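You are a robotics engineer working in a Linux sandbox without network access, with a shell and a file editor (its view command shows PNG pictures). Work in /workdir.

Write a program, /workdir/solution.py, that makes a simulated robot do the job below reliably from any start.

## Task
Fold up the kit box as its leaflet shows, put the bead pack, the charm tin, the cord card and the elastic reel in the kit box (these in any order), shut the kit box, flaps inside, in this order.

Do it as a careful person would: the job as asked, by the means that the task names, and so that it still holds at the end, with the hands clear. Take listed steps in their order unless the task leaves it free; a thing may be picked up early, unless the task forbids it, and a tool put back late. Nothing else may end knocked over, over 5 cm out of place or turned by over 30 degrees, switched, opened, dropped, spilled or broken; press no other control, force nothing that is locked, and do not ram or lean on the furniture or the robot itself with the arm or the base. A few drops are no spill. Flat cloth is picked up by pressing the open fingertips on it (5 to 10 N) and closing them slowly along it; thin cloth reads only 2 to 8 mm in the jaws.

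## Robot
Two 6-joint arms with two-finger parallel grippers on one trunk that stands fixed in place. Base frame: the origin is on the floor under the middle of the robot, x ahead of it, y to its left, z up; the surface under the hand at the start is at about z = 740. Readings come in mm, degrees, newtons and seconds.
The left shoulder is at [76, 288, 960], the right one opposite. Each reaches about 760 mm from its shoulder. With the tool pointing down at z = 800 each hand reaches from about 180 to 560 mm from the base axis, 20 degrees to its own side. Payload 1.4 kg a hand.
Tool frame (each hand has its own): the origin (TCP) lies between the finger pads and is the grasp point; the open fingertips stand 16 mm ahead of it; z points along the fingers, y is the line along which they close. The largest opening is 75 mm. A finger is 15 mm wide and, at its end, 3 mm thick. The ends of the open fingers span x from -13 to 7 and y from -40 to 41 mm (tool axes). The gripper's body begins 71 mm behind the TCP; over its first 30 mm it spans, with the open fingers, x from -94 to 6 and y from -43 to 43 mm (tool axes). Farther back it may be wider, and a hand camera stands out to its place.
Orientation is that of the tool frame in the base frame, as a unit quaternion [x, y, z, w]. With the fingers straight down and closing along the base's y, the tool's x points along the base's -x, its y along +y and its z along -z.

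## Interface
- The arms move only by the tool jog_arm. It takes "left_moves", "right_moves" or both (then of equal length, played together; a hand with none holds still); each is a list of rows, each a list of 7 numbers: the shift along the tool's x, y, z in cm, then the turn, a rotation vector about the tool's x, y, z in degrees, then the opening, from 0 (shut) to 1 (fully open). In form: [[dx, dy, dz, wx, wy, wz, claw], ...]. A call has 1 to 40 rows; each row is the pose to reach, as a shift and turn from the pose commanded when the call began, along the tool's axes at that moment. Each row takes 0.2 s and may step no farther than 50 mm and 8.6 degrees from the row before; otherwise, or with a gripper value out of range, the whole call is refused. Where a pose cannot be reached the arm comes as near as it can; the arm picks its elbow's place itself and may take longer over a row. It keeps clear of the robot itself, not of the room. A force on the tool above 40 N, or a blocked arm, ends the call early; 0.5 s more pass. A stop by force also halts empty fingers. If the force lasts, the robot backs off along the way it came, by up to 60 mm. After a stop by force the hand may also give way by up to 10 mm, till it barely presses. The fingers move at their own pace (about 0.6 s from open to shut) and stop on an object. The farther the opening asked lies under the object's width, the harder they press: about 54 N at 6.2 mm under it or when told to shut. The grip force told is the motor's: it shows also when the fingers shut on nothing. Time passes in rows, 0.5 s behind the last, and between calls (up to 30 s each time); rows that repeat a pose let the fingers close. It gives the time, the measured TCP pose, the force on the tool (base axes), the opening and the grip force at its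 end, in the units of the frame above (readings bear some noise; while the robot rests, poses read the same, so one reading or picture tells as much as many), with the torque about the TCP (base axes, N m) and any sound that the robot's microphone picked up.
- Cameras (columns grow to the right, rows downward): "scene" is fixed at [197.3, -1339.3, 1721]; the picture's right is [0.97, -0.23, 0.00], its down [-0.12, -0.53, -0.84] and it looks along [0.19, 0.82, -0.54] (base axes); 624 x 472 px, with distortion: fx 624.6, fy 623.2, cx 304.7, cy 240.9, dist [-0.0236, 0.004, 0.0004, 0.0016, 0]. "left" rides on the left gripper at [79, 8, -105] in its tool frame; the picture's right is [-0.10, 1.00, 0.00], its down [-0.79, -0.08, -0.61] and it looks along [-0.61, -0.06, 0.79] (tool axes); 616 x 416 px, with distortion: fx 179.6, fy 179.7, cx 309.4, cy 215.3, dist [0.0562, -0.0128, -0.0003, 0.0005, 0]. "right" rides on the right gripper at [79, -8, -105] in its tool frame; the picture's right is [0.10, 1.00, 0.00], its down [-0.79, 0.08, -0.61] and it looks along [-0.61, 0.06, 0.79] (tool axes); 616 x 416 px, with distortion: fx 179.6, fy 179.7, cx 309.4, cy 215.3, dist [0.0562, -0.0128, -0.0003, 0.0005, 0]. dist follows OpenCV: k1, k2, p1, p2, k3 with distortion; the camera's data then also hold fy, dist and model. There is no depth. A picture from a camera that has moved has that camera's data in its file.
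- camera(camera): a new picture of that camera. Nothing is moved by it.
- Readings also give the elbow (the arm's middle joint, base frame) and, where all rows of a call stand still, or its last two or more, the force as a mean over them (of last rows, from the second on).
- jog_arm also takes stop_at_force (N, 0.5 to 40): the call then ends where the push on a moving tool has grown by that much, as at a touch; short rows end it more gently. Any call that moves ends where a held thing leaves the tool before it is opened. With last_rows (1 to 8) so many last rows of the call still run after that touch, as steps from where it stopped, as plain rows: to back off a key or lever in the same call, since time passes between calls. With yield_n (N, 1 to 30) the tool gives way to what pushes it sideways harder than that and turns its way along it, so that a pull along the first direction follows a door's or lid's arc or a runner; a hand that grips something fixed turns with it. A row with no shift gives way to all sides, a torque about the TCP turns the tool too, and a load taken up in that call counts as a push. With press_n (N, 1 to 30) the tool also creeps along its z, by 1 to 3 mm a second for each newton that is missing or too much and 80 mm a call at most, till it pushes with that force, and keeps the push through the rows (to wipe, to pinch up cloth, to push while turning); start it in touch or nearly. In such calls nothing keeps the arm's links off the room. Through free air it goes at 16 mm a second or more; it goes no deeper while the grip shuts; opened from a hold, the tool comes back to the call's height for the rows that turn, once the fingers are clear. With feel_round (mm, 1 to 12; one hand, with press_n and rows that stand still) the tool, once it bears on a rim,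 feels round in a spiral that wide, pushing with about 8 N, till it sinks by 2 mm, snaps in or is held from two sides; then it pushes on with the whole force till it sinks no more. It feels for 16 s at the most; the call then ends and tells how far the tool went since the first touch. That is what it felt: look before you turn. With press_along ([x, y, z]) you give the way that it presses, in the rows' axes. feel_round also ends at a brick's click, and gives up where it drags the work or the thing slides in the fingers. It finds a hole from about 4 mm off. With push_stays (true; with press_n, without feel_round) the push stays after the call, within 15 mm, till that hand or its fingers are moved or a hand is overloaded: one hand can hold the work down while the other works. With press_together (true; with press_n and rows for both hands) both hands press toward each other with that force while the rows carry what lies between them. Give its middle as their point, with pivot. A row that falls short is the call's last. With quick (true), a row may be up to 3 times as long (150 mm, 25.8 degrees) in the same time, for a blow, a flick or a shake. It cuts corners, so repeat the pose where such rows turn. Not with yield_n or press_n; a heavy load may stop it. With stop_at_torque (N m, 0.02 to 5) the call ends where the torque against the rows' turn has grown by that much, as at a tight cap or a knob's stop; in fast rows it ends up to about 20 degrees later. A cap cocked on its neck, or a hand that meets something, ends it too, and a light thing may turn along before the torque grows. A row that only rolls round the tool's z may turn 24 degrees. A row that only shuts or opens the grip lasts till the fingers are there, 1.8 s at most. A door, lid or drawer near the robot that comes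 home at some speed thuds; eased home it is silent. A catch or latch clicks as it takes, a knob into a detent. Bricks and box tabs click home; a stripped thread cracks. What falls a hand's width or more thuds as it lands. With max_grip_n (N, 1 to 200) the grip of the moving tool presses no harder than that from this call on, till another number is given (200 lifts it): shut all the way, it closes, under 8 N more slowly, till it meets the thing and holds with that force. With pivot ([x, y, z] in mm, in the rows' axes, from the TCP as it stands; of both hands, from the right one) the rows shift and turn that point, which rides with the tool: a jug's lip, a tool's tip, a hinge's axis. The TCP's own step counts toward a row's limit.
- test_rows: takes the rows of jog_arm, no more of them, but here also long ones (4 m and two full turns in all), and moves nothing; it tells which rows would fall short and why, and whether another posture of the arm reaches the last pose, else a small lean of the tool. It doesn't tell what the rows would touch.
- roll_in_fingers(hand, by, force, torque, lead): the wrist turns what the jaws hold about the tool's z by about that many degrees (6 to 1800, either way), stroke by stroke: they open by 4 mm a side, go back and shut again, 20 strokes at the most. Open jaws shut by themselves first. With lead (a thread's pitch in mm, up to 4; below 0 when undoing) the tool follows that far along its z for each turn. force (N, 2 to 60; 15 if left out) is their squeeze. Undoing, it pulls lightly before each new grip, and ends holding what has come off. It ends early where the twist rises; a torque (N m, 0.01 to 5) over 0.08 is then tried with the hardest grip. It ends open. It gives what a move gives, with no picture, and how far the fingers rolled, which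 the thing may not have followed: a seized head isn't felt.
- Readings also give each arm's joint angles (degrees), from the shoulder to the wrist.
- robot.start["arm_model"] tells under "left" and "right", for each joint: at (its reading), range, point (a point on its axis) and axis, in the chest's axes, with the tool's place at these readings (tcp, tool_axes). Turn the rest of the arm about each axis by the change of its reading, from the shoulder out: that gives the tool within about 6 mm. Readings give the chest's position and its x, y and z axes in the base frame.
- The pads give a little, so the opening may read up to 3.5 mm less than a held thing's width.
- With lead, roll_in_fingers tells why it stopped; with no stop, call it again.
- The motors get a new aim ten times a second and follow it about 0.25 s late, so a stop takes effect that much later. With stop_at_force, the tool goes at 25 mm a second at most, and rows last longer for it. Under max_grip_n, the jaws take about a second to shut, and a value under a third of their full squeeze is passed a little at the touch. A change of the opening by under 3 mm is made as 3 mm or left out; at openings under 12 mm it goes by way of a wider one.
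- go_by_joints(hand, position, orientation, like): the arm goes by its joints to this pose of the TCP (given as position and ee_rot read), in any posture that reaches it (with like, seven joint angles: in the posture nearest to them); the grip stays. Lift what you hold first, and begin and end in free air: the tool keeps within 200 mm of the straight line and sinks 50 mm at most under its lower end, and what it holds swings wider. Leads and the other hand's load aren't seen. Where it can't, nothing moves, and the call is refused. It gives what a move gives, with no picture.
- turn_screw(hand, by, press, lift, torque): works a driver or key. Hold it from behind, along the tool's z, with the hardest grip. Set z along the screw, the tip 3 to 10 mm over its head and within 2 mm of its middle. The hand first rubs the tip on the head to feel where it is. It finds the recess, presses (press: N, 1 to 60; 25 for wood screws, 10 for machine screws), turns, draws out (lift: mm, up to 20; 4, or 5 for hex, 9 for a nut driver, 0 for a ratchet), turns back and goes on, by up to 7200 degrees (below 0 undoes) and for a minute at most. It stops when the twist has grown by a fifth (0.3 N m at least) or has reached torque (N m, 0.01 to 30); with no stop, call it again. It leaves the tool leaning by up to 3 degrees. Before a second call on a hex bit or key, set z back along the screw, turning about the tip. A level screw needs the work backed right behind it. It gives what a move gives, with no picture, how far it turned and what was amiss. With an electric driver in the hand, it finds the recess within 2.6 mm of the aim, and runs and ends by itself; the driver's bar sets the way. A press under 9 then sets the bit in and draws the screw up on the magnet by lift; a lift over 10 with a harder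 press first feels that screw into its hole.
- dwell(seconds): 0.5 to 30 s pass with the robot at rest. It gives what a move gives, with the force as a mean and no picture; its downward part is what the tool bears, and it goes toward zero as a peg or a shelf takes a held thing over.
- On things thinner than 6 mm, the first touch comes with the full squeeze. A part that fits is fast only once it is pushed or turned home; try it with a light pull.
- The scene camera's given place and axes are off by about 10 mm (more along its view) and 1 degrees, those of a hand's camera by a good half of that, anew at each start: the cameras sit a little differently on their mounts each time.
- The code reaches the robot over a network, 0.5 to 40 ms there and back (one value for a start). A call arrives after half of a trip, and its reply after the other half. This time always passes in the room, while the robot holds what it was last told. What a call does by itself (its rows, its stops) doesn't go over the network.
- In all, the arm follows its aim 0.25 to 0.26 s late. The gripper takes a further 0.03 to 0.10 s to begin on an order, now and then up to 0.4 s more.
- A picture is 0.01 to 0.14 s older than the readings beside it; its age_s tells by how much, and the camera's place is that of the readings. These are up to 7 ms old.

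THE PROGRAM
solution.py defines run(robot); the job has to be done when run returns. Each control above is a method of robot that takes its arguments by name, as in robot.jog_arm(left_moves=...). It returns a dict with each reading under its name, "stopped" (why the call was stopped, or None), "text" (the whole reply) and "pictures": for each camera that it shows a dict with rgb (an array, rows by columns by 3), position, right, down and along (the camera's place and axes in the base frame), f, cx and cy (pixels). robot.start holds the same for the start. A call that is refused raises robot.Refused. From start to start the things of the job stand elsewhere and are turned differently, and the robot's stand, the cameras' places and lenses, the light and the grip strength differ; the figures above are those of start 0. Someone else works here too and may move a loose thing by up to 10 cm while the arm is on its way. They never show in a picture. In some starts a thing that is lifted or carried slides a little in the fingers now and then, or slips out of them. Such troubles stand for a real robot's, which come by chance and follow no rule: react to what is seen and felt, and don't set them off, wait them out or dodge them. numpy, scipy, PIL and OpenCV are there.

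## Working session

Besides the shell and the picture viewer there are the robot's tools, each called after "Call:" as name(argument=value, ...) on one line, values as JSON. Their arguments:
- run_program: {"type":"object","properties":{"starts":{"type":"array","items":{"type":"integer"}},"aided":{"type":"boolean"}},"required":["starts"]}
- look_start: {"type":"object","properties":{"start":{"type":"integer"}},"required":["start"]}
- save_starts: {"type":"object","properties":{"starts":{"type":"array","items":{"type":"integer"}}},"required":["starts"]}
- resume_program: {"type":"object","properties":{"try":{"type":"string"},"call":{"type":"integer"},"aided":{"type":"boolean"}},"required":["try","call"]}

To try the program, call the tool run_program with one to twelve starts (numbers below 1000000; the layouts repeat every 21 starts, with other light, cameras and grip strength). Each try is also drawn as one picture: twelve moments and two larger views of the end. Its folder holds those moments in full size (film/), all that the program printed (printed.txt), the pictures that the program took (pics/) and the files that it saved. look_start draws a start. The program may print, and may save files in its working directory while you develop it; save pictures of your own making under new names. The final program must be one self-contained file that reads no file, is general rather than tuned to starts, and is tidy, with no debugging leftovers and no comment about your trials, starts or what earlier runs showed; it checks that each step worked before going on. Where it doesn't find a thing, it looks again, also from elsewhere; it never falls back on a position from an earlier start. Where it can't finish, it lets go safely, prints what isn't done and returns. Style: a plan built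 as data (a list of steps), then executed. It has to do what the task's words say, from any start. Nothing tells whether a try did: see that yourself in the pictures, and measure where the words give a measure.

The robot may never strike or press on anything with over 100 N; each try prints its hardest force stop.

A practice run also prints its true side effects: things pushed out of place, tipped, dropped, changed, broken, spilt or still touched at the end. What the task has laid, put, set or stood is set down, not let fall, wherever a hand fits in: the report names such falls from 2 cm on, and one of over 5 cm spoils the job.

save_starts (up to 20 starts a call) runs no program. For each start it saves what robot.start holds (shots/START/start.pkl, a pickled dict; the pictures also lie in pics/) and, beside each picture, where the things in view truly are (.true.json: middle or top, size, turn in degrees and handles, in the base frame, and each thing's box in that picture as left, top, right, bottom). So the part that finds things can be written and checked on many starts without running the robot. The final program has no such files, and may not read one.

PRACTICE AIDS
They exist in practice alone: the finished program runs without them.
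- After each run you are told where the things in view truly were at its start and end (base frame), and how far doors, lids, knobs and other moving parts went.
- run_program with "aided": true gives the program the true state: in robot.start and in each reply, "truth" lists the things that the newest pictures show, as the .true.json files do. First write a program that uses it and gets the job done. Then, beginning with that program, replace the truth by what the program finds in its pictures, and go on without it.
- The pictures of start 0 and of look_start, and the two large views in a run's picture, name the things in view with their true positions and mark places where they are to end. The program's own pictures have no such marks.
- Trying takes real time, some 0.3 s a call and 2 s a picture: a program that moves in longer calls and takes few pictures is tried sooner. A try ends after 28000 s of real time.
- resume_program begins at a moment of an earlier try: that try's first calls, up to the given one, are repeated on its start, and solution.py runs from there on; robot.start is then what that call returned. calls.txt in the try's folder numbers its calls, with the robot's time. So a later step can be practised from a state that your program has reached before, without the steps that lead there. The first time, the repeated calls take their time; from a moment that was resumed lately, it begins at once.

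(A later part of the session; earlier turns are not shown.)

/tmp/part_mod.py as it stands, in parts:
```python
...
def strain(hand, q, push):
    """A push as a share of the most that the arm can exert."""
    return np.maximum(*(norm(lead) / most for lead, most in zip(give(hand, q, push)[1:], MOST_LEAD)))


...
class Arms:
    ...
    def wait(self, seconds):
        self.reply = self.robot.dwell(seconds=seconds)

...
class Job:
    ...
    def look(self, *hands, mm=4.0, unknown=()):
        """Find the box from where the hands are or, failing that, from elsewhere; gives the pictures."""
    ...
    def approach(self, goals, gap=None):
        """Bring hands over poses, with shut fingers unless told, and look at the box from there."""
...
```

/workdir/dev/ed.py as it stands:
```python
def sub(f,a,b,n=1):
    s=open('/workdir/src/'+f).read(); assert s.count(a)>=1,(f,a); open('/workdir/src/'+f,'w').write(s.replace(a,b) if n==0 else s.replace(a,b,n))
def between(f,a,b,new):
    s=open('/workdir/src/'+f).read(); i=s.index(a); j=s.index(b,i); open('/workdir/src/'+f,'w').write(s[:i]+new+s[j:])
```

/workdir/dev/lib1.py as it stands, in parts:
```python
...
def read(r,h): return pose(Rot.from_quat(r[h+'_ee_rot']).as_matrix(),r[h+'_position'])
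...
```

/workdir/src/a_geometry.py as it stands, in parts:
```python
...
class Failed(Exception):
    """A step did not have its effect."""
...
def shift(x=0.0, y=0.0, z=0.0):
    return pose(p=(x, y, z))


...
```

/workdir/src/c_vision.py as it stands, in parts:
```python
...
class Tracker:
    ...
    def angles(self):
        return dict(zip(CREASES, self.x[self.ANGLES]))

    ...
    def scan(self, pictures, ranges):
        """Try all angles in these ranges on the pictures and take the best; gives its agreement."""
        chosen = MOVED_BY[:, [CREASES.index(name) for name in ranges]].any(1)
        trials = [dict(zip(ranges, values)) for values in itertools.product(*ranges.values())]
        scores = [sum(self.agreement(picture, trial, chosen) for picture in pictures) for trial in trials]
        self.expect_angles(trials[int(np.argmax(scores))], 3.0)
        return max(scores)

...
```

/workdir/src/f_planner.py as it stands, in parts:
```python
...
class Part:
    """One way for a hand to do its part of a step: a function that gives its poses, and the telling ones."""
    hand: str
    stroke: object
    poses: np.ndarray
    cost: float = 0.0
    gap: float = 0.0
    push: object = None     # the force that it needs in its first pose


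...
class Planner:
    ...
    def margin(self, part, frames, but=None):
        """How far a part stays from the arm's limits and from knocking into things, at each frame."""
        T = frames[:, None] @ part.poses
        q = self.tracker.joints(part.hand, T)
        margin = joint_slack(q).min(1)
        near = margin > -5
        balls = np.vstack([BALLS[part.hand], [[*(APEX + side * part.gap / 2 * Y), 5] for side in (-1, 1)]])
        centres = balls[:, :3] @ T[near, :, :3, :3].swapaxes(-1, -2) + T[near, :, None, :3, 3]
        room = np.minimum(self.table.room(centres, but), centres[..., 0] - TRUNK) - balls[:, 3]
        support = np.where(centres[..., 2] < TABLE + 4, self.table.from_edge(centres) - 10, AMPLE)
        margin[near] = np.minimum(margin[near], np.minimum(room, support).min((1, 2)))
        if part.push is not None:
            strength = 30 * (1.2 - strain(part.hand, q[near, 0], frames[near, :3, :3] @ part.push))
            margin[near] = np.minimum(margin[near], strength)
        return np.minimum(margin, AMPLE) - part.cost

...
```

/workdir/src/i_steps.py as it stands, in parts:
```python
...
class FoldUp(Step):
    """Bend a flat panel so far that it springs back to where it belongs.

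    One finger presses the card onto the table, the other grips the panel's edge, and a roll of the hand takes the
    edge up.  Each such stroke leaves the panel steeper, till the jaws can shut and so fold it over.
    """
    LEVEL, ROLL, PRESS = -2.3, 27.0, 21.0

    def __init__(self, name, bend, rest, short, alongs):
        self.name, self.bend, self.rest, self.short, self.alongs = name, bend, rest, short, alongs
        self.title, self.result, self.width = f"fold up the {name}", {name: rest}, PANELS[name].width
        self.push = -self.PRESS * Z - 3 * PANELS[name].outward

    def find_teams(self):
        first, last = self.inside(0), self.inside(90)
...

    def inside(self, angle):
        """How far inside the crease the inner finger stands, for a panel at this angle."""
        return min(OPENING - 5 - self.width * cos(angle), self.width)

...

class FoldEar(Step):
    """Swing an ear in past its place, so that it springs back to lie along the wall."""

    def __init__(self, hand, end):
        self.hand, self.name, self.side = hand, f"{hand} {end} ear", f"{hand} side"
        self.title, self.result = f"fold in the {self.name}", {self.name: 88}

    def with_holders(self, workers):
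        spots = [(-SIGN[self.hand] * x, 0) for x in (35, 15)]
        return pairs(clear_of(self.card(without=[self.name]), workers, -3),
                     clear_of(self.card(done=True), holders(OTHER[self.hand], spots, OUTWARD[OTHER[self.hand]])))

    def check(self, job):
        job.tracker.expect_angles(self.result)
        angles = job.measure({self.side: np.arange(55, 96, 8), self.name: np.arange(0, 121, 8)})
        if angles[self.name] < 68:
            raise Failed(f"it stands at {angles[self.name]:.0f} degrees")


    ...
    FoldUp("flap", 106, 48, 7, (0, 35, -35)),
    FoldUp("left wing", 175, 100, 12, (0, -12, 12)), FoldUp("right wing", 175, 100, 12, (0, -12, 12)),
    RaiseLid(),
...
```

```bash
cd /workdir && cat src/a_geometry.py src/b_card.py; cat dev/b.py dev/wrap.py dev/p6.py
```

```text
"""Fold up the kit box, put the four goods into it and shut it.

Lengths are in mm, angles in degrees and forces in N.  The box frame has its
origin on the table under the middle of the box's floor, x toward its right
side, y toward its lid and z up.  The job is the list PLAN at the end.
"""
import itertools
from dataclasses import dataclass, field
from functools import partial

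import cv2
import numpy as np
from scipy import ndimage, sparse
from scipy.spatial import cKDTree
from scipy.spatial.transform import Rotation

HANDS = ("left", "right")
OTHER = {"left": "right", "right": "left"}
SIGN = {"left": -1.0, "right": 1.0}
TABLE = 740.0
X, Y, Z = np.eye(3)


class Failed(Exception):
    """A step did not have its effect."""


# ---------------------------------------------------------------- geometry

def cos(angle):
    return np.cos(np.radians(angle))


def sin(angle):
    return np.sin(np.radians(angle))


def bearing(x, y):
    return np.degrees(np.arctan2(y, x))


def wrap(angle):
    return (angle + 180.0) % 360.0 - 180.0


def norm(v):
    return np.linalg.norm(v, axis=-1)


def unit(v):
    v = np.asarray(v, float)
    return v / np.maximum(norm(v), 1e-9)[..., None]


def turn(axis, angle):
    """The rotation by an angle about a unit axis."""
    (x, y, z), angle = axis, np.asarray(angle)[..., None, None]
    skew = np.array([[0, -z, y], [z, 0, -x], [-y, x, 0]], float)
    return np.eye(3) + sin(angle) * skew + (1 - cos(angle)) * (skew @ skew)


def rotation_vector(R):
    return np.degrees(Rotation.from_matrix(R).as_rotvec())


def pose(R=np.eye(3), p=(0, 0, 0)):
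    T = np.eye(4)
    T[:3, :3], T[:3, 3] = R, p
    return T


def shift(x=0.0, y=0.0, z=0.0):
    return pose(p=(x, y, z))


def inverse(T):
    return pose(T[:3, :3].T, -T[:3, :3].T @ T[:3, 3])


def apply(T, points):
    return np.asarray(points, float) @ T[:3, :3].T + T[:3, 3]


def about(point, axis, angle):
    """The turn about an axis through a point."""
    R = turn(axis, angle)
    return pose(R, point - R @ point)


def blend(A, B, share):
    step = rotation_vector(A[:3, :3].T @ B[:3, :3])
    return pose(A[:3, :3] @ turn(unit(step), share * norm(step)),
                A[:3, 3] + share * (B[:3, 3] - A[:3, 3]))


def steps_between(A, B, mm, degrees):
    """How many steps of at most that size lead from one pose to another."""
    D = inverse(A) @ B
    return max(1, int(np.ceil(max(norm(D[:3, 3]) / mm, norm(rotation_vector(D[:3, :3])) / degrees))))


def on_table(places):
    """The frames at places (x, y, yaw) on the table."""
    places = np.asarray(places, float)
    T = np.zeros(places.shape[:-1] + (4, 4))
    T[..., 0, 0] = T[..., 1, 1] = cos(places[..., 2])
    T[..., 1, 0] = sin(places[..., 2])
    T[..., 0, 1] = -T[..., 1, 0]
    T[..., :2, 3] = places[..., :2]
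    T[..., 2, 2:] = 1.0, TABLE
    T[..., 3, 3] = 1.0
    return T


def grid(*ranges):
    return np.stack(np.meshgrid(*ranges, indexing="ij"), -1).reshape(-1, len(ranges)).astype(float)


# ---------------------------------------------------------------- the arms

SHOULDER = {"left": np.array([60.0, 300.0, 960.0]), "right": np.array([60.0, -300.0, 960.0])}
SHOULDER_LINK, UPPER_ARM, FOREARM, FOREARM_BEND, WRIST_LINK = 20.0, 264.0, 252.2, 13.76, 74.0
WRIST_TO_TCP = np.array([44.0, 0.0, 166.3])
LIMITS = np.array([[-148, 173], [-88, 118], [2, 175], [-88, 88], [2, 178], [-118, 118]], float)
APEX = np.array([6.5, 0.0, 15.5])       # the point of the shut fingers, in the tool frame
OPENING = 75.0


def arm_chain(hand, q):
    """The tool's axes and origin, and a point on each joint's axis with that axis."""
    s, q = SIGN[hand], np.moveaxis(q, -1, 0)
    swing = turn(Z, s * q[0])
    shoulder = SHOULDER[hand] + SHOULDER_LINK * swing[..., 0]
    elbow = shoulder + UPPER_ARM * (swing @ turn(Y, q[1]))[..., 2]
    knuckle = elbow + FOREARM * (swing @ turn(Y, q[1] + q[2] - FOREARM_BEND))[..., 2]
    pitched = swing @ turn(Y, q[1] + q[2] + q[3])
    wrist = knuckle + WRIST_LINK * pitched[..., 2]
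    R = pitched @ turn(X, s * (q[4] - 90)) @ turn(Z, s * q[5])
    points = np.stack([shoulder - SHOULDER_LINK * swing[..., 0], shoulder, elbow, knuckle, wrist, wrist], -2)
    axes = np.stack([s * swing[..., 2], *[swing[..., 1]] * 3, s * pitched[..., 0], s * R[..., 2]], -2)
    return R, wrist + R @ WRIST_TO_TCP, points, axes


def tool_at(hand, q):
    return pose(*arm_chain(hand, q)[:2])


def joints_for(hand, T):
    """The joint angles for tool poses; out of reach, the elbow's comes out overstretched."""
    s, R = SIGN[hand], T[..., :3, :3]
    w = T[..., :3, 3] - R @ WRIST_TO_TCP - SHOULDER[hand]
    heading = bearing(w[..., 0], w[..., 1])
    c, n = cos(heading)[..., None], sin(heading)[..., None]
    ahead, aside = c * R[..., 0, :] + n * R[..., 1, :], c * R[..., 1, :] - n * R[..., 0, :]
    yaw = -np.degrees(np.arcsin(np.clip(aside[..., 2], -1, 1)))
    pitch = bearing(R[..., 2, 2], ahead[..., 2]) % 360
    roll = bearing(aside[..., 1], aside[..., 0])
    out = np.hypot(w[..., 0], w[..., 1]) - SHOULDER_LINK - WRIST_LINK * sin(pitch)
    up = w[..., 2] - WRIST_LINK * cos(pitch)
    span = np.hypot(out, up)
    cosine = (span ** 2 - UPPER_ARM ** 2 - FOREARM ** 2) / (2 * UPPER_ARM * FOREARM)
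    bend = np.degrees(np.arccos(np.clip(cosine, -1, 1)))
    lift = bearing(up, out) - bearing(UPPER_ARM + FOREARM * cos(bend), FOREARM * sin(bend))
    elbow = bend + FOREARM_BEND - np.maximum(span - UPPER_ARM - FOREARM, 0)
    return np.stack([s * heading, lift, elbow, pitch - lift - elbow, 90 + s * yaw, s * roll], -1)


def joint_slack(q):
    """How far the joints stay from their limits and the elbow from being straight."""
    slack = np.minimum(q - LIMITS[:, 0], LIMITS[:, 1] - q).min(-1)
    return np.minimum(slack, 0.6 * (q[..., 2] - FOREARM_BEND - 18))


def hand_balls(hand):
    """Spheres (x, y, z, radius) in the tool frame that cover a gripper and its camera."""
    body = [(x, y, -86, 22) for x in (-76, -44, -12) for y in (-25, 25)]
    neck = [(-44, 0, z, 33) for z in (-120, -145)] + [(-44, 0, -166, 40)]
    camera = [(80, -8 * SIGN[hand], -116, 24), (45, 0, -125, 10), (15, 0, -125, 10)]
    fingers = [(-20, 0, -50, 22), (-50, 0, -58, 20), (-8, 0, -18, 14)]
    return np.array(body + neck + camera + fingers, float)


BALLS = {hand: hand_balls(hand) for hand in HANDS}


def hands_apart(left, right):
    """The gap between the two hands at these tool poses."""
    a, b = apply(left, BALLS["left"][:, :3]), apply(right, BALLS["right"][:, :3])
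    return (norm(a[:, None] - b) - BALLS["left"][:, 3, None] - BALLS["right"][:, 3]).min()


def attitude(toward, lean, pitch=0.0, side=1):
    """A downward tool whose jaws close along the bearing `toward` and which leans that way.

    The camera sits to the left of that bearing (side 1) or to its right (-1),
    and the hand also pitches toward the camera.
    """
    upright = np.column_stack([side * Y, side * X, -Z])
    return turn(Z, toward) @ turn(Y, lean) @ upright @ turn(Y, -pitch)


def facing(camera, pitch=0.0):
    """A downward tool with its camera toward a bearing."""
    return attitude(camera - 90, 0.0, pitch)


def reach(point, R, across=0.0):
    """The tool pose that brings the fingers' point, or one beside it along the jaws, to a point."""
    return pose(R, np.asarray(point, float) - R @ (APEX + across * Y))


def tip_of(T):
    return apply(T, APEX)


# ---------------------------------------------------------------- the box's card

HALF_CARD = 1.5


@dataclass
class Panel:
    """A convex piece of the flat blank; it folds up about a crease through `hinge`."""
    parent: str
    hinge: tuple
    outward: tuple
    corners: np.ndarray

    def __post_init__(self):
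        self.hinge = np.array([*self.hinge, HALF_CARD], float)
        self.outward = np.array([*self.outward, 0], float)
        self.axis = np.cross(self.outward, Z)
        self.corners = np.array(self.corners, float)
        self.width = ((self.corners - self.hinge[:2]) @ self.outward[:2]).max()
        edges = np.roll(self.corners, -1, 0) - self.corners
        self.normals = unit(edges[:, ::-1] * (1, -1))
        self.bounds = (self.normals * self.corners).sum(1)

    def covers(self, points):
        return (points[..., :2] @ self.normals.T <= self.bounds).all(-1)


def make_panels():
    def both(half):
        return half + [(-x, y) for x, y in half[::-1]]

    panels = {
        "floor": Panel(None, (0, 0), (0, 1), both([(96.5, -64), (96.5, 64)])),
        "front wall": Panel("floor", (0, -64), (0, -1), both([(96.5, -107), (96.5, -64)])),
        "wall top": Panel("front wall", (0, -107), (0, -1), both([(93.5, -114), (93.5, -107)])),
        "inner wall": Panel("wall top", (0, -114), (0, -1), both([(90.9, -154.8), (93.5, -114)])),
        "back wall": Panel("floor", (0, 64), (0, 1), both([(96, 64), (96, 107)])),
        "lid": Panel("back wall", (0, 107), (0, 1), both([(92, 107), (92, 225)])),
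        "flap": Panel("lid", (0, 225), (0, 1), both([(86.9, 225), (74.5, 260)])),
    }
    side = [(96.5, -61), (139.6, -61), (139.6, 61), (96.5, 61)]
    front_ear = [(99, -116.3), (127.8, -116.3), (137.8, -96.2), (137.8, -61), (99, -61)]
    back_ear = [(99, 61), (137.4, 61), (137.4, 93.7), (127, 113.8), (99, 113.8)]
    wing = [(92, 114), (99.2, 116.6), (113.4, 129.9), (126.1, 152.9), (126.1, 206.2), (92, 218.7)]
    for hand, s in SIGN.items():
        for name, parent, (x, y), outward, corners in (
                ("side", "floor", (96.5, 0), (s, 0), side),
                ("front ear", f"{hand} side", (118, -61), (0, -1), front_ear),
                ("back ear", f"{hand} side", (118, 61), (0, 1), back_ear),
                ("wing", "lid", (92, 180), (s, 0), wing)):
            mirrored = (np.array(corners) * (s, 1))[::int(s)]
            panels[f"{hand} {name}"] = Panel(parent, (s * x, y), outward, mirrored)
    return panels


PANELS = make_panels()
NAMES = list(PANELS)
CREASES = NAMES[1:]


def lineage(name):
    """A panel and those that it hangs on."""
    return [name] + lineage(PANELS[name].parent) if name else []


MOVED_BY = np.array([[crease in lineage(name) for crease in CREASES] for name in NAMES])


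def fold(angles):
    """Each panel's place in the box frame, as a motion from where it lies in the flat blank."""
    places = {"floor": np.eye(4)}
    for name in CREASES:
        panel = PANELS[name]
        places[name] = places[panel.parent] @ about(panel.hinge, panel.axis, angles.get(name, 0.0))
    return places


def rim_samples(spacing=4.0):
    """Points round the panels: their panel, place, outward normal and whether the card is cut there."""
    owners, points, normals = [], [], []
    for index, panel in enumerate(PANELS.values()):
        for a, b, normal in zip(panel.corners, np.roll(panel.corners, -1, 0), panel.normals):
            for along in np.arange(3.0, norm(b - a) - 2.5, spacing):
                point = a + along * unit(b - a)
                if not (point[1] < -150 and 32 < abs(point[0]) < 74):       # the tabs
                    owners.append(index)
                    points.append([*point, HALF_CARD])
                    normals.append([*normal, 0.0])
    owners, points, normals = np.array(owners), np.array(points), np.array(normals)
    creased = np.any([panel.covers(points + 0.5 * normals) for panel in PANELS.values()], axis=0)
    return owners, points + HALF_CARD * normals * creased[:, None], normals, ~creased


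def face_samples(spacing=12.0):
    """Points within the panels, with their panel."""
    points = grid(np.arange(-132, 133, spacing), np.arange(-150, 256, spacing), [HALF_CARD])
    owners = np.full(len(points), -1)
    for index, panel in enumerate(PANELS.values()):
        owners[(points[:, :2] @ panel.normals.T <= panel.bounds - 3).all(1)] = index
    return owners[owners >= 0], points[owners >= 0]


RIM_OWNER, RIM_POINT, RIM_NORMAL, RIM_CUT = rim_samples()
FACE_OWNER, FACE_POINT = face_samples()


def carried(places, owners, points):
    """Points of the flat blank, moved with their panels."""
    return np.einsum("nij,nj->ni", places[owners, :3, :3], points) + places[owners, :3, 3]


def first_card(places, eye, rays):
    """How many times its length each ray from the eye goes till it meets the card."""
    nearest = np.full(len(rays), np.inf)
    for panel, place in zip(PANELS.values(), places):
        start, way = apply(inverse(place), eye), rays @ place[:3, :3]
        face = HALF_CARD + np.sign(start[2] - HALF_CARD) * HALF_CARD
        far = (face - start[2]) / np.where(abs(way[:, 2]) < 1e-9, 1e-9, way[:, 2])
        hit = (far > 0) & (far < nearest) & panel.covers(start + far[:, None] * way)
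        nearest[hit] = far[hit]
    return nearest


"b.py [stop=N] [tries=N] [from=RUN:START:CALL] [patch=file]: build solution.py with the dev wrapper"
import sys,glob,pickle
o=dict(a.split('=') for a in sys.argv[1:])
src=''.join(open(f).read() for f in sorted(glob.glob('/workdir/src/*.py')))
if 'patch' in o: src+='\n\n'+open('/workdir/dev/'+o['patch']).read()
st=None
if 'from' in o:
    r,s,c=map(int,o['from'].split(':'));S=pickle.load(open(f'/workdir/runs/{r:03d}_start{s}/state.pkl','rb'));st=S[c]
src+=open('/workdir/dev/wrap.py').read()+f"STOP={o.get('stop',99)}\nSTATE={st!r}\n"+(f"ATTEMPTS={o['tries']}\n" if 'tries' in o else '')
open('/workdir/solution.py','w').write(src)


# ================================================================ development wrapper
import pickle, sys, time, traceback
np.set_printoptions(precision=0, suppress=True, linewidth=200)
LOG = open("log.txt", "w", buffering=1)
SHORT = {"left side": "LS", "right side": "RS", "left front ear": "lfe", "right front ear": "rfe", "left back ear": "lbe",
         "right back ear": "rbe", "front wall": "fw", "wall top": "wt", "inner wall": "iw", "back wall": "bw", "lid": "lid",
         "lid flap": "flap", "flap": "flap", "left lid wing": "lw", "right lid wing": "rw", "left wing": "lw", "right wing": "rw"}


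def log(*a):
    print(*a, file=LOG)


def vec(v):
    return ",".join(f"{x:.0f}" for x in np.asarray(v, float) + 0.0).replace("-0,", "0,")


class Spy:
    def __init__(s, robot):
        s.robot, s.start, s.Refused, s.n, s.job = robot, robot.start, robot.Refused, 0, None
        s.things, s.ang, s.shown, s.ref, s.clock = {}, {}, {}, None, 0
        s.see(robot.start)

    def see(s, r):
        for t in r.get("truth", []):
            s.things[t["name"]] = t
            if "now" in t and t["name"][8:] in SHORT:
                s.ang[SHORT[t["name"][8:]]] = t["now"]

    def truebox(s):
        t = s.things.get("kit box")
        return t and pose(turn(Z, t["yaw"]), t["centre"])

    def __getattr__(s, name):
        def call(**k):
            r = getattr(s.robot, name)(**k)
            s.n += 1
            s.see(r)
            s.clock = r.get("clock", s.clock)
            if name != "camera":
                s.note(name, k, r)
            return r
        return call

    def note(s, name, k, r):
        a = s.job.arms
        st = [f for f in traceback.extract_stack() if f.name not in ("call", "note", "send", "run", "go", "braced", "attempt", "spied", "<lambda>")]
        who = "/".join(f.name[:9] + (str(f.lineno) if f.name == "perform" else "") for f in st[-2:])
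        old, a.reply = a.reply, r
        txt = ""
        for h in HANDS:
            if h + "_moves" in k or norm(a.arm[h].push) > 0:
                e = a.tip(h) - tip_of(a.aim(h))
                txt += f" {h[0].upper()}({vec(a.tip(h))})e({vec(e)})" + (f"F({vec(a.push(h))})" if norm(a.arm[h].push) > 0.1 else "") + (f"g{a.gap(h):.0f}" if a.gap(h) > 1 else "") + (f"G{a.squeeze(h):.0f}" if a.gap(h) > 1 and a.squeeze(h) > 1 else "")
        d = hands_apart(a.pose("left"), a.pose("right"))
        a.reply = old
        if d < 8:
            txt += f" CLOSE{d:.0f}"
        for n, v in s.ang.items():
            if abs(v - s.shown.get(n, 0)) > 1.5:
                txt += f" {n}={v:.0f}"
                s.shown[n] = v
        B = s.truebox()
        if B is not None and s.ref is not None:
            D = inverse(a.frame) @ s.ref @ B
            dy = bearing(*D[:2, 0])
            if norm(D[:3, 3]) > 2.5 or abs(dy) > 1.5 or s.things["kit box"].get("tilt", 0) > 1:
                txt += f" box({vec(D[:3, 3])};{dy:.0f};t{s.things['kit box'].get('tilt', 0):.0f})"
        extra = [l for l in r["text"].split("\n") if l and not l.startswith(("left_", "right_", "chest", "clock", "left joints", "right joints", "stops so far"))]
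        log(f"{s.n} {who.replace('spied_att/', '').replace('perform', 'p')}{txt}", *(["!!", " ".join(extra).replace("out of reach, approached as far as the arm can","OOR")[:260]] if extra else []))


def plain(job, spy, index):
    arms = {k: v for k, v in job.arms.__dict__.items() if k not in ("robot", "tracker", "arm", "reply")}
    return pickle.dumps(dict(tracker=job.tracker.__dict__, table=job.table.__dict__, arms=arms, arm={h: a.__dict__ for h, a in job.arms.arm.items()},
                             reply={k: v for k, v in job.arms.reply.items() if k not in ("pictures", "arm_model")},
                             job={k: v for k, v in job.__dict__.items() if k not in ("tracker", "arms", "table", "planner")},
                             spy={k: v for k, v in spy.__dict__.items() if k not in ("robot", "start", "Refused", "job")}, index=index))


def restored(spy, state):
    S = pickle.loads(state)
    def make(cls, d):
        o = cls.__new__(cls); o.__dict__.update(d); return o
    job = make(Job, S["job"])
    job.tracker, job.table = make(Tracker, S["tracker"]), make(Table, S["table"])
    job.arms = make(Arms, {**S["arms"], "robot": spy, "tracker": job.tracker, "reply": S["reply"], "arm": {h: make(Arm, d) for h, d in S["arm"].items()}})
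    job.planner = Planner(job.tracker, job.table)
    spy.__dict__.update(S["spy"])
    return job, S["index"]


def after(cls, name, then):
    inner = getattr(cls, name)
    def spied(self, *a, **k):
        r = inner(self, *a, **k)
        then(self, r, *a, **k)
        return r
    setattr(cls, name, spied)


real_run = run


def run(robot):
    spy, states, t0 = Spy(robot), {}, time.time()

    def snap(job, step):
        states[spy.n] = plain(job, spy, PLAN.index(step))
        pickle.dump(states, open("state.pkl", "wb"))

    def looked(job, ok, pictures, *a, **k):
        t, B, txt = job.tracker, spy.truebox(), ""
        if ok and B is not None:
            if spy.ref is not None:
                D = inverse(job.arms.frame) @ spy.ref @ B
                txt = f"off({vec(D[:3, 3])};{bearing(*D[:2, 0]):.1f})"
            spy.ref = job.arms.frame @ inverse(B)
        log(f"   look@{spy.n} {'ok' if ok else 'BAD'} n{len(pictures)} fit{vec(t.last_fit)} place({vec(t.place)}) {txt}")

    def measured(job, angles, *scans):
        log("   measured", " ".join(f"{SHORT[n]}={v:.0f}" + (f"({spy.ang[SHORT[n]]:.0f})" if SHORT[n] in spy.ang else "") for n, v in angles.items() if abs(v) > 3 or abs(spy.ang.get(SHORT[n], 0)) > 3))

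    def scanned(t, r, pictures, ranges):
        log("   scanned", " ".join(f"{SHORT[n]}={t.angles[n]:.0f}({spy.ang.get(SHORT[n], -99):.0f})" for n in ranges))

    after(Tracker, "scan", scanned)

    def ready(job, team, steps):
        log(f"   team@{spy.n}", [(p.hand[0], [a if isinstance(a, str) else np.round(a).astype(int).tolist() for a in p.stroke.args]) for p in team], f"margin {job.planner.choose([team])[1]:.0f}")
        snap(job, steps[0])

    def spotted(job, place, name, *a, **k):
        t = spy.things.get(name)
        log(f"   spot {name}", None if place is None else vec(place), f"true {vec([*apply(spy.ref, t['centre'])[:2], t['yaw'] + bearing(*spy.ref[:2, 0])])}" if t and spy.ref is not None else "")

    after(Job, "take_in", looked); after(Job, "make_ready", ready); after(Job, "spot", spotted)
    after(Planner, "leg", lambda p, r, grips, path: log("   slide", vec(r[1][0]), "->", vec(r[1][-1]), "of", vec(path[-1]), [q.stroke.args for q in r[0]]))
    inner_attempt, inner_init, inner_failed = attempt, Job.__init__, Failed.__init__

    def spied_attempt(job, steps):
        if PLAN.index(steps[0]) >= STOP:
            raise KeyboardInterrupt
        log(f"== {PLAN.index(steps[0])} {steps[0].title} @{spy.n} {spy.clock:.0f}s real {time.time() - t0:.0f}s")
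        snap(job, steps[0])
        return inner_attempt(job, steps)

    def init(job, robot):
        spy.job = job
        if STATE:
            other, index = restored(spy, STATE)
            job.__dict__.update(other.__dict__)
            job.survey = lambda: None
            global SKIP
            SKIP = index
        else:
            inner_init(job, robot)

    def failed(e, *a):
        inner_failed(e, *a)
        log("   FAILED", *a)

    Job.__init__, Failed.__init__ = init, failed
    globals()["attempt"] = lambda job, steps: PLAN.index(steps[0]) < SKIP or (job.__dict__.pop("survey", 0), spied_attempt(job, steps))
    globals()["print"] = lambda *a, file=None, _p=__builtins__["print"] if isinstance(__builtins__, dict) else __builtins__.print: _p(*a, file=file) if file else _p(str(a[0])[:110])
    try:
        real_run(spy)
    except KeyboardInterrupt:
        pass
    except Exception:
        log(traceback.format_exc())
        print(traceback.format_exc()[-400:])
    log(f"== end @{spy.n} {spy.clock:.0f}s real {time.time() - t0:.0f}s", spy.ang)


SKIP = 0
PLAN = [PLAN[i] for i in (0, 1, 7, 8, 9)]
```

```bash
cd /workdir && cat dev/ed.py dev/t_plan.py dev/st.py && python3 - <<'E'
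import sys; sys.path.insert(0,'dev')
from ed import *
sub('src/f_planner.py','''            strength = 30 * (1.2 - strain(part.hand, q[near, 0], frames[near, :3, :3] @ part.push))
            margin[near] = np.minimum(margin[near], strength)
''','''            load = strain(part.hand, q[near], (frames[near, :3, :3] @ part.push)[:, None]).max(1)
            margin[near] = np.minimum(margin[near], 30 * (1.25 - load))
''')
sub('src/f_planner.py','# the force that it needs in its first pose','# the force that it has to exert')
s=open('src/i_steps.py').read()
a=s.index('    def inside(self, angle):'); b=s.index('class FoldEar(Step)')
new='''    def inside(self, angle, spare=5.0):
        """How far inside the crease the inner finger stands, so that the outer one clears a panel at this angle."""
        return min(OPENING - spare - self.width * cos(angle), self.DEEPEST)

    def opening(self, inside, roll, angle):
        """The opening at which the outer finger touches the panel: at its edge first, later on its face."""
        if angle < 90 + roll:
            return inside * cos(roll) + self.width * cos(angle - roll)
        return (inside * sin(angle) + HALF_CARD * (1 + cos(angle))) / sin(angle - roll)

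    def stroke(self, arms, part, begin, inside):
        """Take the panel on from an angle; gives the angle to which it was to be bent."""
        hand, flat = part.hand, begin < 10
        at, push, start = partial(part.stroke, inside), {hand: self.push}, self.LEVEL * flat

        def lifted(roll):
            slope = sin(begin - start) + inside * (sin(roll) - sin(start)) / self.width
            return roll + np.degrees(np.arcsin(min(slope, 0.95)))

        def grip(roll, squeeze, **options):
            gap = self.opening(inside, roll, lifted(roll))
            told = max(gap - 12, self.opening(inside, roll, roll + 78), last)
            arms.go({hand: at(roll, gap)}, push, {hand: told}, degrees=2, max_grip_n=squeeze, **options)

        closing = lifted(self.ROLL) > self.ROLL + 55
        end = self.bend if closing else lifted(self.ROLL)
        last = self.opening(inside, self.ROLL, end) - (1 if closing else 7)
        arms.go({hand: shift(z=8) @ at(start, OPENING)})
        arms.go({hand: shift(z=-1) @ at(start, OPENING)}, {hand: -1.5 * Z}, mm=4, hold=1)
        arms.go({hand: at(start, OPENING)}, {hand: -self.PRESS * Z})
        before = np.inf
        while arms.gap(hand) < before - 1.5:
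            before = arms.gap(hand)
            grip(start, 13, hold=2)
        grip(13, 13 if flat else 12)
        grip(self.ROLL, 13 if flat else 8)
        if closing:
            arms.go({hand: at(self.ROLL, last)}, push, {hand: last}, mm=2.5, hold=2, gradually=True, max_grip_n=13)
            arms.wait(6 if end > 140 else 0.5)
        arms.go({hand: at(self.ROLL, arms.gap(hand))}, {hand: -8 * Z})
        arms.go({hand: at(self.ROLL, OPENING)}, {hand: -4 * Z}, {hand: OPENING}, mm=12, gradually=True, max_grip_n=200)
        return end

    def perform(self, job, part):
        arms, tracker, above = job.arms, job.tracker, part.stroke(self.inside(0), 0, OPENING)
        job.approach({part.hand: above}, gap={part.hand: OPENING})
        spare = 5.0
        while spare < 10:
            begin = tracker.angles[self.name]
            end = self.stroke(arms, part, begin, self.inside(begin, spare))
            arms.go({part.hand: [shift(z=35) @ arms.aim(part.hand), shift(z=85) @ above]}, hold=1)
            pictures = job.look(*HANDS, mm=8, unknown=[self.name])
            tracker.scan(pictures, {self.name: np.arange(max(begin - 9, 0), max(0.6 * end, begin) + 12, 3)})
            if tracker.angles[self.name] > self.rest - self.short:
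                return
            spare += 2.5 * (tracker.angles[self.name] < begin + 4)
        raise Failed(f"it stands at {tracker.angles[self.name]:.0f} degrees")


'''
s=s[:a]+new+s[b:]
s=s.replace("LEVEL, ROLL, PRESS = -2.3, 27.0, 21.0","LEVEL, ROLL, PRESS, DEEPEST = -2.3, 27.0, 21.0, 42.0")
s=s.replace('wing", 175, 100','wing", 167, 100')
open('src/i_steps.py','w').write(s)
E
grep -n "def scan" -A32 src/c_vision.py
```

```text
def sub(f,a,b,n=1):
    s=open('/workdir/src/'+f).read(); assert s.count(a)>=1,(f,a); open('/workdir/src/'+f,'w').write(s.replace(a,b) if n==0 else s.replace(a,b,n))
def between(f,a,b,new):
    s=open('/workdir/src/'+f).read(); i=s.index(a); j=s.index(b,i); open('/workdir/src/'+f,'w').write(s[:i]+new+s[j:])
import sys,pickle,time,glob,os;sys.path.insert(0,'dev')
from show import *
M=load(*sorted(os.listdir('src')));np.set_printoptions(precision=0,suppress=True,linewidth=200)
D=pickle.load(open('dev/tabs.pkl','rb'))
def mkjob(s):
    j=M.Job.__new__(M.Job);j.tracker=M.Tracker.__new__(M.Tracker);j.tracker.__dict__=pickle.loads(pickle.dumps(D[s][0]));j.table=M.Table.__new__(M.Table);j.table.__dict__=pickle.loads(pickle.dumps(D[s][1]));j.planner=M.Planner(j.tracker,j.table);return j
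short=lambda st:''.join(w[0] for w in st.title.split()[1:] if w not in('the','up','in','box','and')) or 'shut'
def sim(s,verbose=False):
    j=mkjob(s);t0=time.time();out=[]
    for i,st in enumerate(M.PLAN):
        for _ in range(6):
            team,m=j.planner.choose(st.teams(j))
            if m>=M.ENOUGH: break
            grips=M.side_grips() if j.tracker.angles['left side']>55 else M.flat_grips()
            path=j.planner.route(grips,(k.teams(j) for k in M.PLAN[i:]))
            if len(path)<2: break
            g,path=j.planner.leg(grips,path);j.tracker.expect_place(path[-1]);out.append('>%d,%d,%d'%tuple(path[-1]))
        out.append(f'{short(st)}{m:.0f}' if m>=M.ENOUGH else f'**{short(st)}{m:.0f}**')
        if verbose: print(st.title,[(p.hand[0],p.stroke.args) for p in team])
        j.tracker.expect_angles(st.result)
        if isinstance(st,M.Pack): del j.table.goods[st.name]
    print(s,' '.join(out),'%.0fs'%(time.time()-t0),flush=True)
if __name__=='__main__':
    if len(sys.argv)<2:
        j=mkjob(19)
        for st in M.PLAN: t0=time.time();T=st.teams(j);print(st.title,len(T),[len({t[k] for t in T}) for k in range(len(T[0]))] if T else '','%.1f'%(time.time()-t0))
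        print(len(M.flat_grips()),[M.tip_of(M.tool_at(h,M.PARK)) for h in M.HANDS])
    for s in sys.argv[1:]: sim(int(s.rstrip('v')),'v' in s)
"st.py RUN [starts]: one line per FoldUp stroke"
import sys,re,glob
for d in sorted(glob.glob(f'/workdir/runs/{int(sys.argv[1]):03d}_start*')):
    if sys.argv[2:] and d.split('start')[1] not in sys.argv[2:]: continue
    print('#',d[-8:]); line=''
    for l in open(d+'/log.txt'):
        if '/stroke' in l or 'stroke/' in l:
            F=re.search(r'F\(([^)]*)\)',l); g=re.search(r'\)(g\d+(G\d+)?)',l); a=re.findall(r' (?:LS|RS|lw|rw|flap)=(\d+)',l); b=re.search(r'box\(([^;]*),[^,]*;',l)
            if F and float(F[1].split(',')[2])<-10: line+=f" {g[1] if g else 'g0'}"+(f":{a[0]}" if a else ''); box=b[1] if b else ''; f=F[1]
            if '!!' in l: line+=' !!'+l.split('!!')[1][:60]
        elif 'scanned' in l and line: print('   ',line,f'F({f}) box({box})',l.strip()[8:]); line=''
        elif re.search(r'^==|team@|FAILED|slide|BAD|Error|!!',l): print(line+(' ' if line else '')+re.sub(r'\{.*','',l.strip())[:110]); line=''
301:    def scan(self, pictures, ranges):
302-        """Try all angles in these ranges on the pictures and take the best; gives its agreement."""
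303-        chosen = MOVED_BY[:, [CREASES.index(name) for name in ranges]].any(1)
304-        trials = [dict(zip(ranges, values)) for values in itertools.product(*ranges.values())]
305-        scores = [sum(self.agreement(picture, trial, chosen) for picture in pictures) for trial in trials]
306-        self.expect_angles(trials[int(np.argmax(scores))], 3.0)
307-        return max(scores)
308-
309-    def overlap(self, picture, places):
310-        """How well the box covers the picture's pink at each of these places."""
311-        panels = np.array(list(fold(self.angles).values()))
312-        inside = carried(panels, FACE_OWNER, FACE_POINT)[::6]
313-        around = carried(panels, RIM_OWNER, RIM_POINT + 10 * RIM_NORMAL)[RIM_CUT][::4]
314-        eye = apply(inverse(self.box()), self.camera(picture)[:3, 3])
315-        around = around[np.isinf(first_card(panels, eye, around - eye))]
316-        votes = np.where(picture.pink, 1.0, np.where(picture.hidden, 0.0, -1.0)).astype("f4")
317-        votes, scores = cv2.GaussianBlur(votes, (0, 0), 2), []
318-        points = np.vstack([inside, around])
319-        weights = np.r_[np.ones(len(inside)), np.full(len(around), -0.6)]
320-        for some in np.array_split(places, len(places) // 2000 + 1):
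321-            frames = on_table(some)
322-            world = points @ frames[:, :3, :3].transpose(0, 2, 1) + frames[:, None, :3, 3]
323-            scores.append(picture.sample(votes, picture.project(self.camera(picture), world)) @ weights)
324-        return np.concatenate(scores)
325-
326-    def candidates(self, pictures, mm, degrees):
327-        """Places round the believed one at which the box could lie, the likeliest first."""
328-        def scored(centre, span, step, arc, notch):
329-            across = np.arange(-span, span + 1, step)
330-            places = centre + grid(across, across, np.arange(-arc, arc + 1, notch))
331-            return places[np.argsort(-sum(self.overlap(picture, places) for picture in pictures))]
332-
333-        places = scored(self.place, mm, 16, degrees, 8)Traceback (most recent call last):
  File "<stdin>", line 3, in <module>
  File "/workdir/dev/ed.py", line 2, in sub
    s=open('/workdir/src/'+f).read(); assert s.count(a)>=1,(f,a); open('/workdir/src/'+f,'w').write(s.replace(a,b) if n==0 else s.replace(a,b,n))
      ~~~~^^^^^^^^^^^^^^^^^^^
FileNotFoundError: [Errno 2] No such file or directory: '/workdir/src/src/f_planner.py'
```

```bash
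cd /workdir && python3 - <<'E'
import sys; sys.path.insert(0,'dev')
from ed import *
sub('f_planner.py','''            strength = 30 * (1.2 - strain(part.hand, q[near, 0], frames[near, :3, :3] @ part.push))
            margin[near] = np.minimum(margin[near], strength)
''','''            load = strain(part.hand, q[near], (frames[near, :3, :3] @ part.push)[:, None]).max(1)
            margin[near] = np.minimum(margin[near], 30 * (1.25 - load))
''')
sub('f_planner.py','# the force that it needs in its first pose','# the force that it has to exert')
new='''    def inside(self, angle, spare=5.0):
        """How far inside the crease the inner finger stands, so that the outer one clears a panel at this angle."""
        return min(OPENING - spare - self.width * cos(angle), self.DEEPEST)

    def opening(self, inside, roll, angle):
        """The opening at which the outer finger touches the panel: at its edge first, later on its face."""
        if angle < 90 + roll:
            return inside * cos(roll) + self.width * cos(angle - roll)
        return (inside * sin(angle) + HALF_CARD * (1 + cos(angle))) / sin(angle - roll)

    def stroke(self, arms, part, begin, inside):
        """Take the panel on from an angle; gives the angle to which it was to be bent."""
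        hand, flat = part.hand, begin < 10
        at, push, start = partial(part.stroke, inside), {hand: self.push}, self.LEVEL * flat

        def lifted(roll):
            slope = sin(begin - start) + inside * (sin(roll) - sin(start)) / self.width
            return roll + np.degrees(np.arcsin(min(slope, 0.95)))

        def grip(roll, squeeze, **options):
            gap = self.opening(inside, roll, lifted(roll))
            told = max(gap - 12, self.opening(inside, roll, roll + 78), last)
            arms.go({hand: at(roll, gap)}, push, {hand: told}, degrees=2, max_grip_n=squeeze, **options)

        closing = lifted(self.ROLL) > self.ROLL + 55
        end = self.bend if closing else lifted(self.ROLL)
        last = self.opening(inside, self.ROLL, end) - (1 if closing else 7)
        arms.go({hand: shift(z=8) @ at(start, OPENING)})
        arms.go({hand: shift(z=-1) @ at(start, OPENING)}, {hand: -1.5 * Z}, mm=4, hold=1)
        arms.go({hand: at(start, OPENING)}, {hand: -self.PRESS * Z})
        before = np.inf
        while arms.gap(hand) < before - 1.5:
            before = arms.gap(hand)
            grip(start, 13, hold=2)
        grip(13, 13 if flat else 12)
        grip(self.ROLL, 13 if flat else 8)
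        if closing:
            arms.go({hand: at(self.ROLL, last)}, push, {hand: last}, mm=2.5, hold=2, gradually=True, max_grip_n=13)
            arms.wait(6 if end > 140 else 0.5)
        arms.go({hand: at(self.ROLL, arms.gap(hand))}, {hand: -8 * Z})
        arms.go({hand: at(self.ROLL, OPENING)}, {hand: -4 * Z}, {hand: OPENING}, mm=12, gradually=True, max_grip_n=200)
        return end

    def perform(self, job, part):
        arms, tracker, above = job.arms, job.tracker, part.stroke(self.inside(0), 0, OPENING)
        job.approach({part.hand: above}, gap={part.hand: OPENING})
        spare = 5.0
        while spare < 10:
            begin = tracker.angles[self.name]
            end = self.stroke(arms, part, begin, self.inside(begin, spare))
            arms.go({part.hand: [shift(z=35) @ arms.aim(part.hand), shift(z=85) @ above]}, hold=1)
            pictures = job.look(*HANDS, mm=8, unknown=[self.name])
            tracker.scan(pictures, {self.name: np.arange(max(begin - 9, 0), max(0.6 * end, begin) + 12, 3)})
            if tracker.angles[self.name] > self.rest - self.short:
                return
            spare += 2.5 * (tracker.angles[self.name] < begin + 4)
        raise Failed(f"it stands at {tracker.angles[self.name]:.0f} degrees")


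'''
between('i_steps.py','    def inside(self, angle):','class FoldEar(Step)',new)
sub('i_steps.py',"LEVEL, ROLL, PRESS = -2.3, 27.0, 21.0","LEVEL, ROLL, PRESS, DEEPEST = -2.3, 27.0, 21.0, 42.0")
sub('i_steps.py','wing", 175, 100','wing", 167, 100',0)
E
(python3 dev/t_plan.py 0 1 2 3 4 5 6 7 8 9 > /tmp/a.txt &  python3 dev/t_plan.py 10 11 12 13 14 15 16 17 18 19 > /tmp/b.txt; wait); cat /tmp/a.txt /tmp/b.txt
```

```text
0 ls11 rs5 lbe11 >398,111,-81 lfe10 rbe10 rfe10 >398,126,-6 lfw10 f10 lw11 >563,-8,53 rw9 l9 >518,-8,30 bp9 cc10 ct11 er10 shut11 14s
1 ls10 rs9 lbe8 >373,44,-94 lfe10 rbe11 rfe10 >403,134,-4 lfw10 f10 lw11 >538,-75,48 rw9 l10 bp11 cc10 ct11 >448,14,3 er11 shut11 11s
2 ls11 rs9 lbe11 >382,76,-90 lfe9 rbe11 rfe10 >352,196,-8 lfw10 f10 lw10 >547,16,51 rw9 l9 bp11 cc9 ct10 er10 >487,61,36 shut11 9s
3 ls10 >405,145,-53 rs9 lbe10 lfe10 >390,130,-83 rbe11 rfe11 >405,160,-1 lfw10 f10 lw11 >540,-4,51 rw9 l10 bp11 cc10 ct10 er10 >540,-4,28 shut11 15s
4 ls11 >456,137,-46 >396,92,-83 rs10 lbe11 lfe10 rbe11 rfe10 >426,167,-8 lfw10 f10 lw9 >561,92,58 rw9 l9 bp10 >426,32,13 cc11 ct11 er11 shut11 18s
5 ls11 >410,263,-98 rs11 lbe11 >410,203,-68 lfe10 >380,173,-83 rbe10 rfe11 >350,218,-16 **lfw2** f6 lw11 >560,98,58 rw9 l9 bp11 cc10 ct10 er10 >485,128,28 shut11 18s
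6 ls11 rs6 lbe11 >401,125,-80 lfe10 rbe10 rfe10 >371,155,-20 lfw10 f8 lw8 >551,110,54 rw7 l9 bp11 >386,110,16 cc10 ct11 er10 shut10 11s
7 ls11 >467,231,-95 rs10 lbe10 >452,201,-65 lfe10 >452,171,-103 rbe10 rfe10 >467,216,1 **lfw-30** f10 >587,156,69 lw10 rw10 >467,171,16 l10 bp10 cc10 ct10 er11 shut11 14s
8 ls10 rs8 >409,69,-87 lbe11 lfe10 rbe11 rfe10 >379,129,-19 lfw9 f8 lw10 >559,39,55 rw9 l9 bp10 >439,24,10 cc9 ct11 er9 shut11 12s
9 ls11 >449,28,-84 rs10 lbe11 lfe10 rbe11 rfe10 >449,88,-9 lfw10 f10 lw11 >584,-1,57 rw10 l9 bp10 >479,-46,12 cc9 ct11 er9 shut11 13s
10 ls11 rs11 lbe11 lfe11 rbe10 >411,30,-82 rfe10 >441,135,-15 lfw10 f10 lw10 >516,15,44 rw7 l7 bp11 cc10 ct11 >456,-29,22 er10 shut11 9s
11 ls11 rs5 >427,134,-53 lbe10 lfe10 >382,134,-76 rbe10 rfe10 >397,194,-1 lfw9 f10 lw10 >562,89,58 rw7 l9 bp10 >457,44,6 cc10 ct11 er10 shut11 17s
12 ls10 rs11 lbe4 >401,86,-85 lfe10 rbe11 rfe10 >416,161,11 lfw9 f11 >566,56,56 lw11 rw9 l9 bp10 >416,71,4 cc10 ct11 er10 shut11 11s
13 ls10 >400,41,-65 rs11 lbe11 lfe10 rbe9 >400,41,-80 rfe10 >385,56,-20 lfw10 f10 lw11 >535,-33,46 rw7 l10 bp11 cc10 ct11 >460,-63,31 er11 shut11 15s
14 >416,74,57 ls10 rs10 >416,89,-17 lbe10 lfe10 >371,-15,72 **rbe-22** >416,44,-9 **rfe-18** >416,119,-9 lfw10 f10 lw11 >461,29,57 rw11 >476,-15,27 l11 **bp-2** cc11 ct11 er10 shut11 16s
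15 ls11 >427,114,-57 rs6 lbe10 lfe10 >412,114,-87 rbe11 rfe11 >412,129,-12 lfw10 f10 lw10 >547,39,54 rw9 l9 >517,9,32 bp9 cc10 ct11 er10 shut11 19s
16 >390,229,-103 ls10 rs10 lbe11 >405,169,-73 lfe10 >360,199,-88 rbe10 rfe10 >345,240,-5 >345,240,16 **lfw-3** f10 >510,225,76 lw10 rw10 >450,180,16 l10 bp11 cc11 ct11 er11 shut11 21s
17 ls4 >351,140,-63 rs10 lbe11 >396,110,-78 lfe10 rbe10 rfe10 >381,200,11 lfw10 f11 >561,80,56 lw11 rw7 l9 bp10 cc9 ct10 er10 >501,80,34 shut11 16s
18 ls11 rs10 lbe11 lfe10 rbe11 rfe10 >419,109,-10 lfw10 f10 lw11 >539,-55,49 rw9 l9 bp11 cc10 ct11 er10 >539,-55,26 shut11 8s
19 ls11 >406,42,-85 rs10 lbe11 lfe10 rbe11 rfe10 >406,147,-3 lfw10 f10 lw11 >556,42,56 rw8 l8 bp10 >451,-17,19 cc11 ct11 er11 shut11 14s
```

```bash
cd /workdir && python3 dev/b.py tries=2 && python3 -c "import ast;ast.parse(open('solution.py').read())" && grep -c "" solution.py
```

```text
2079
```

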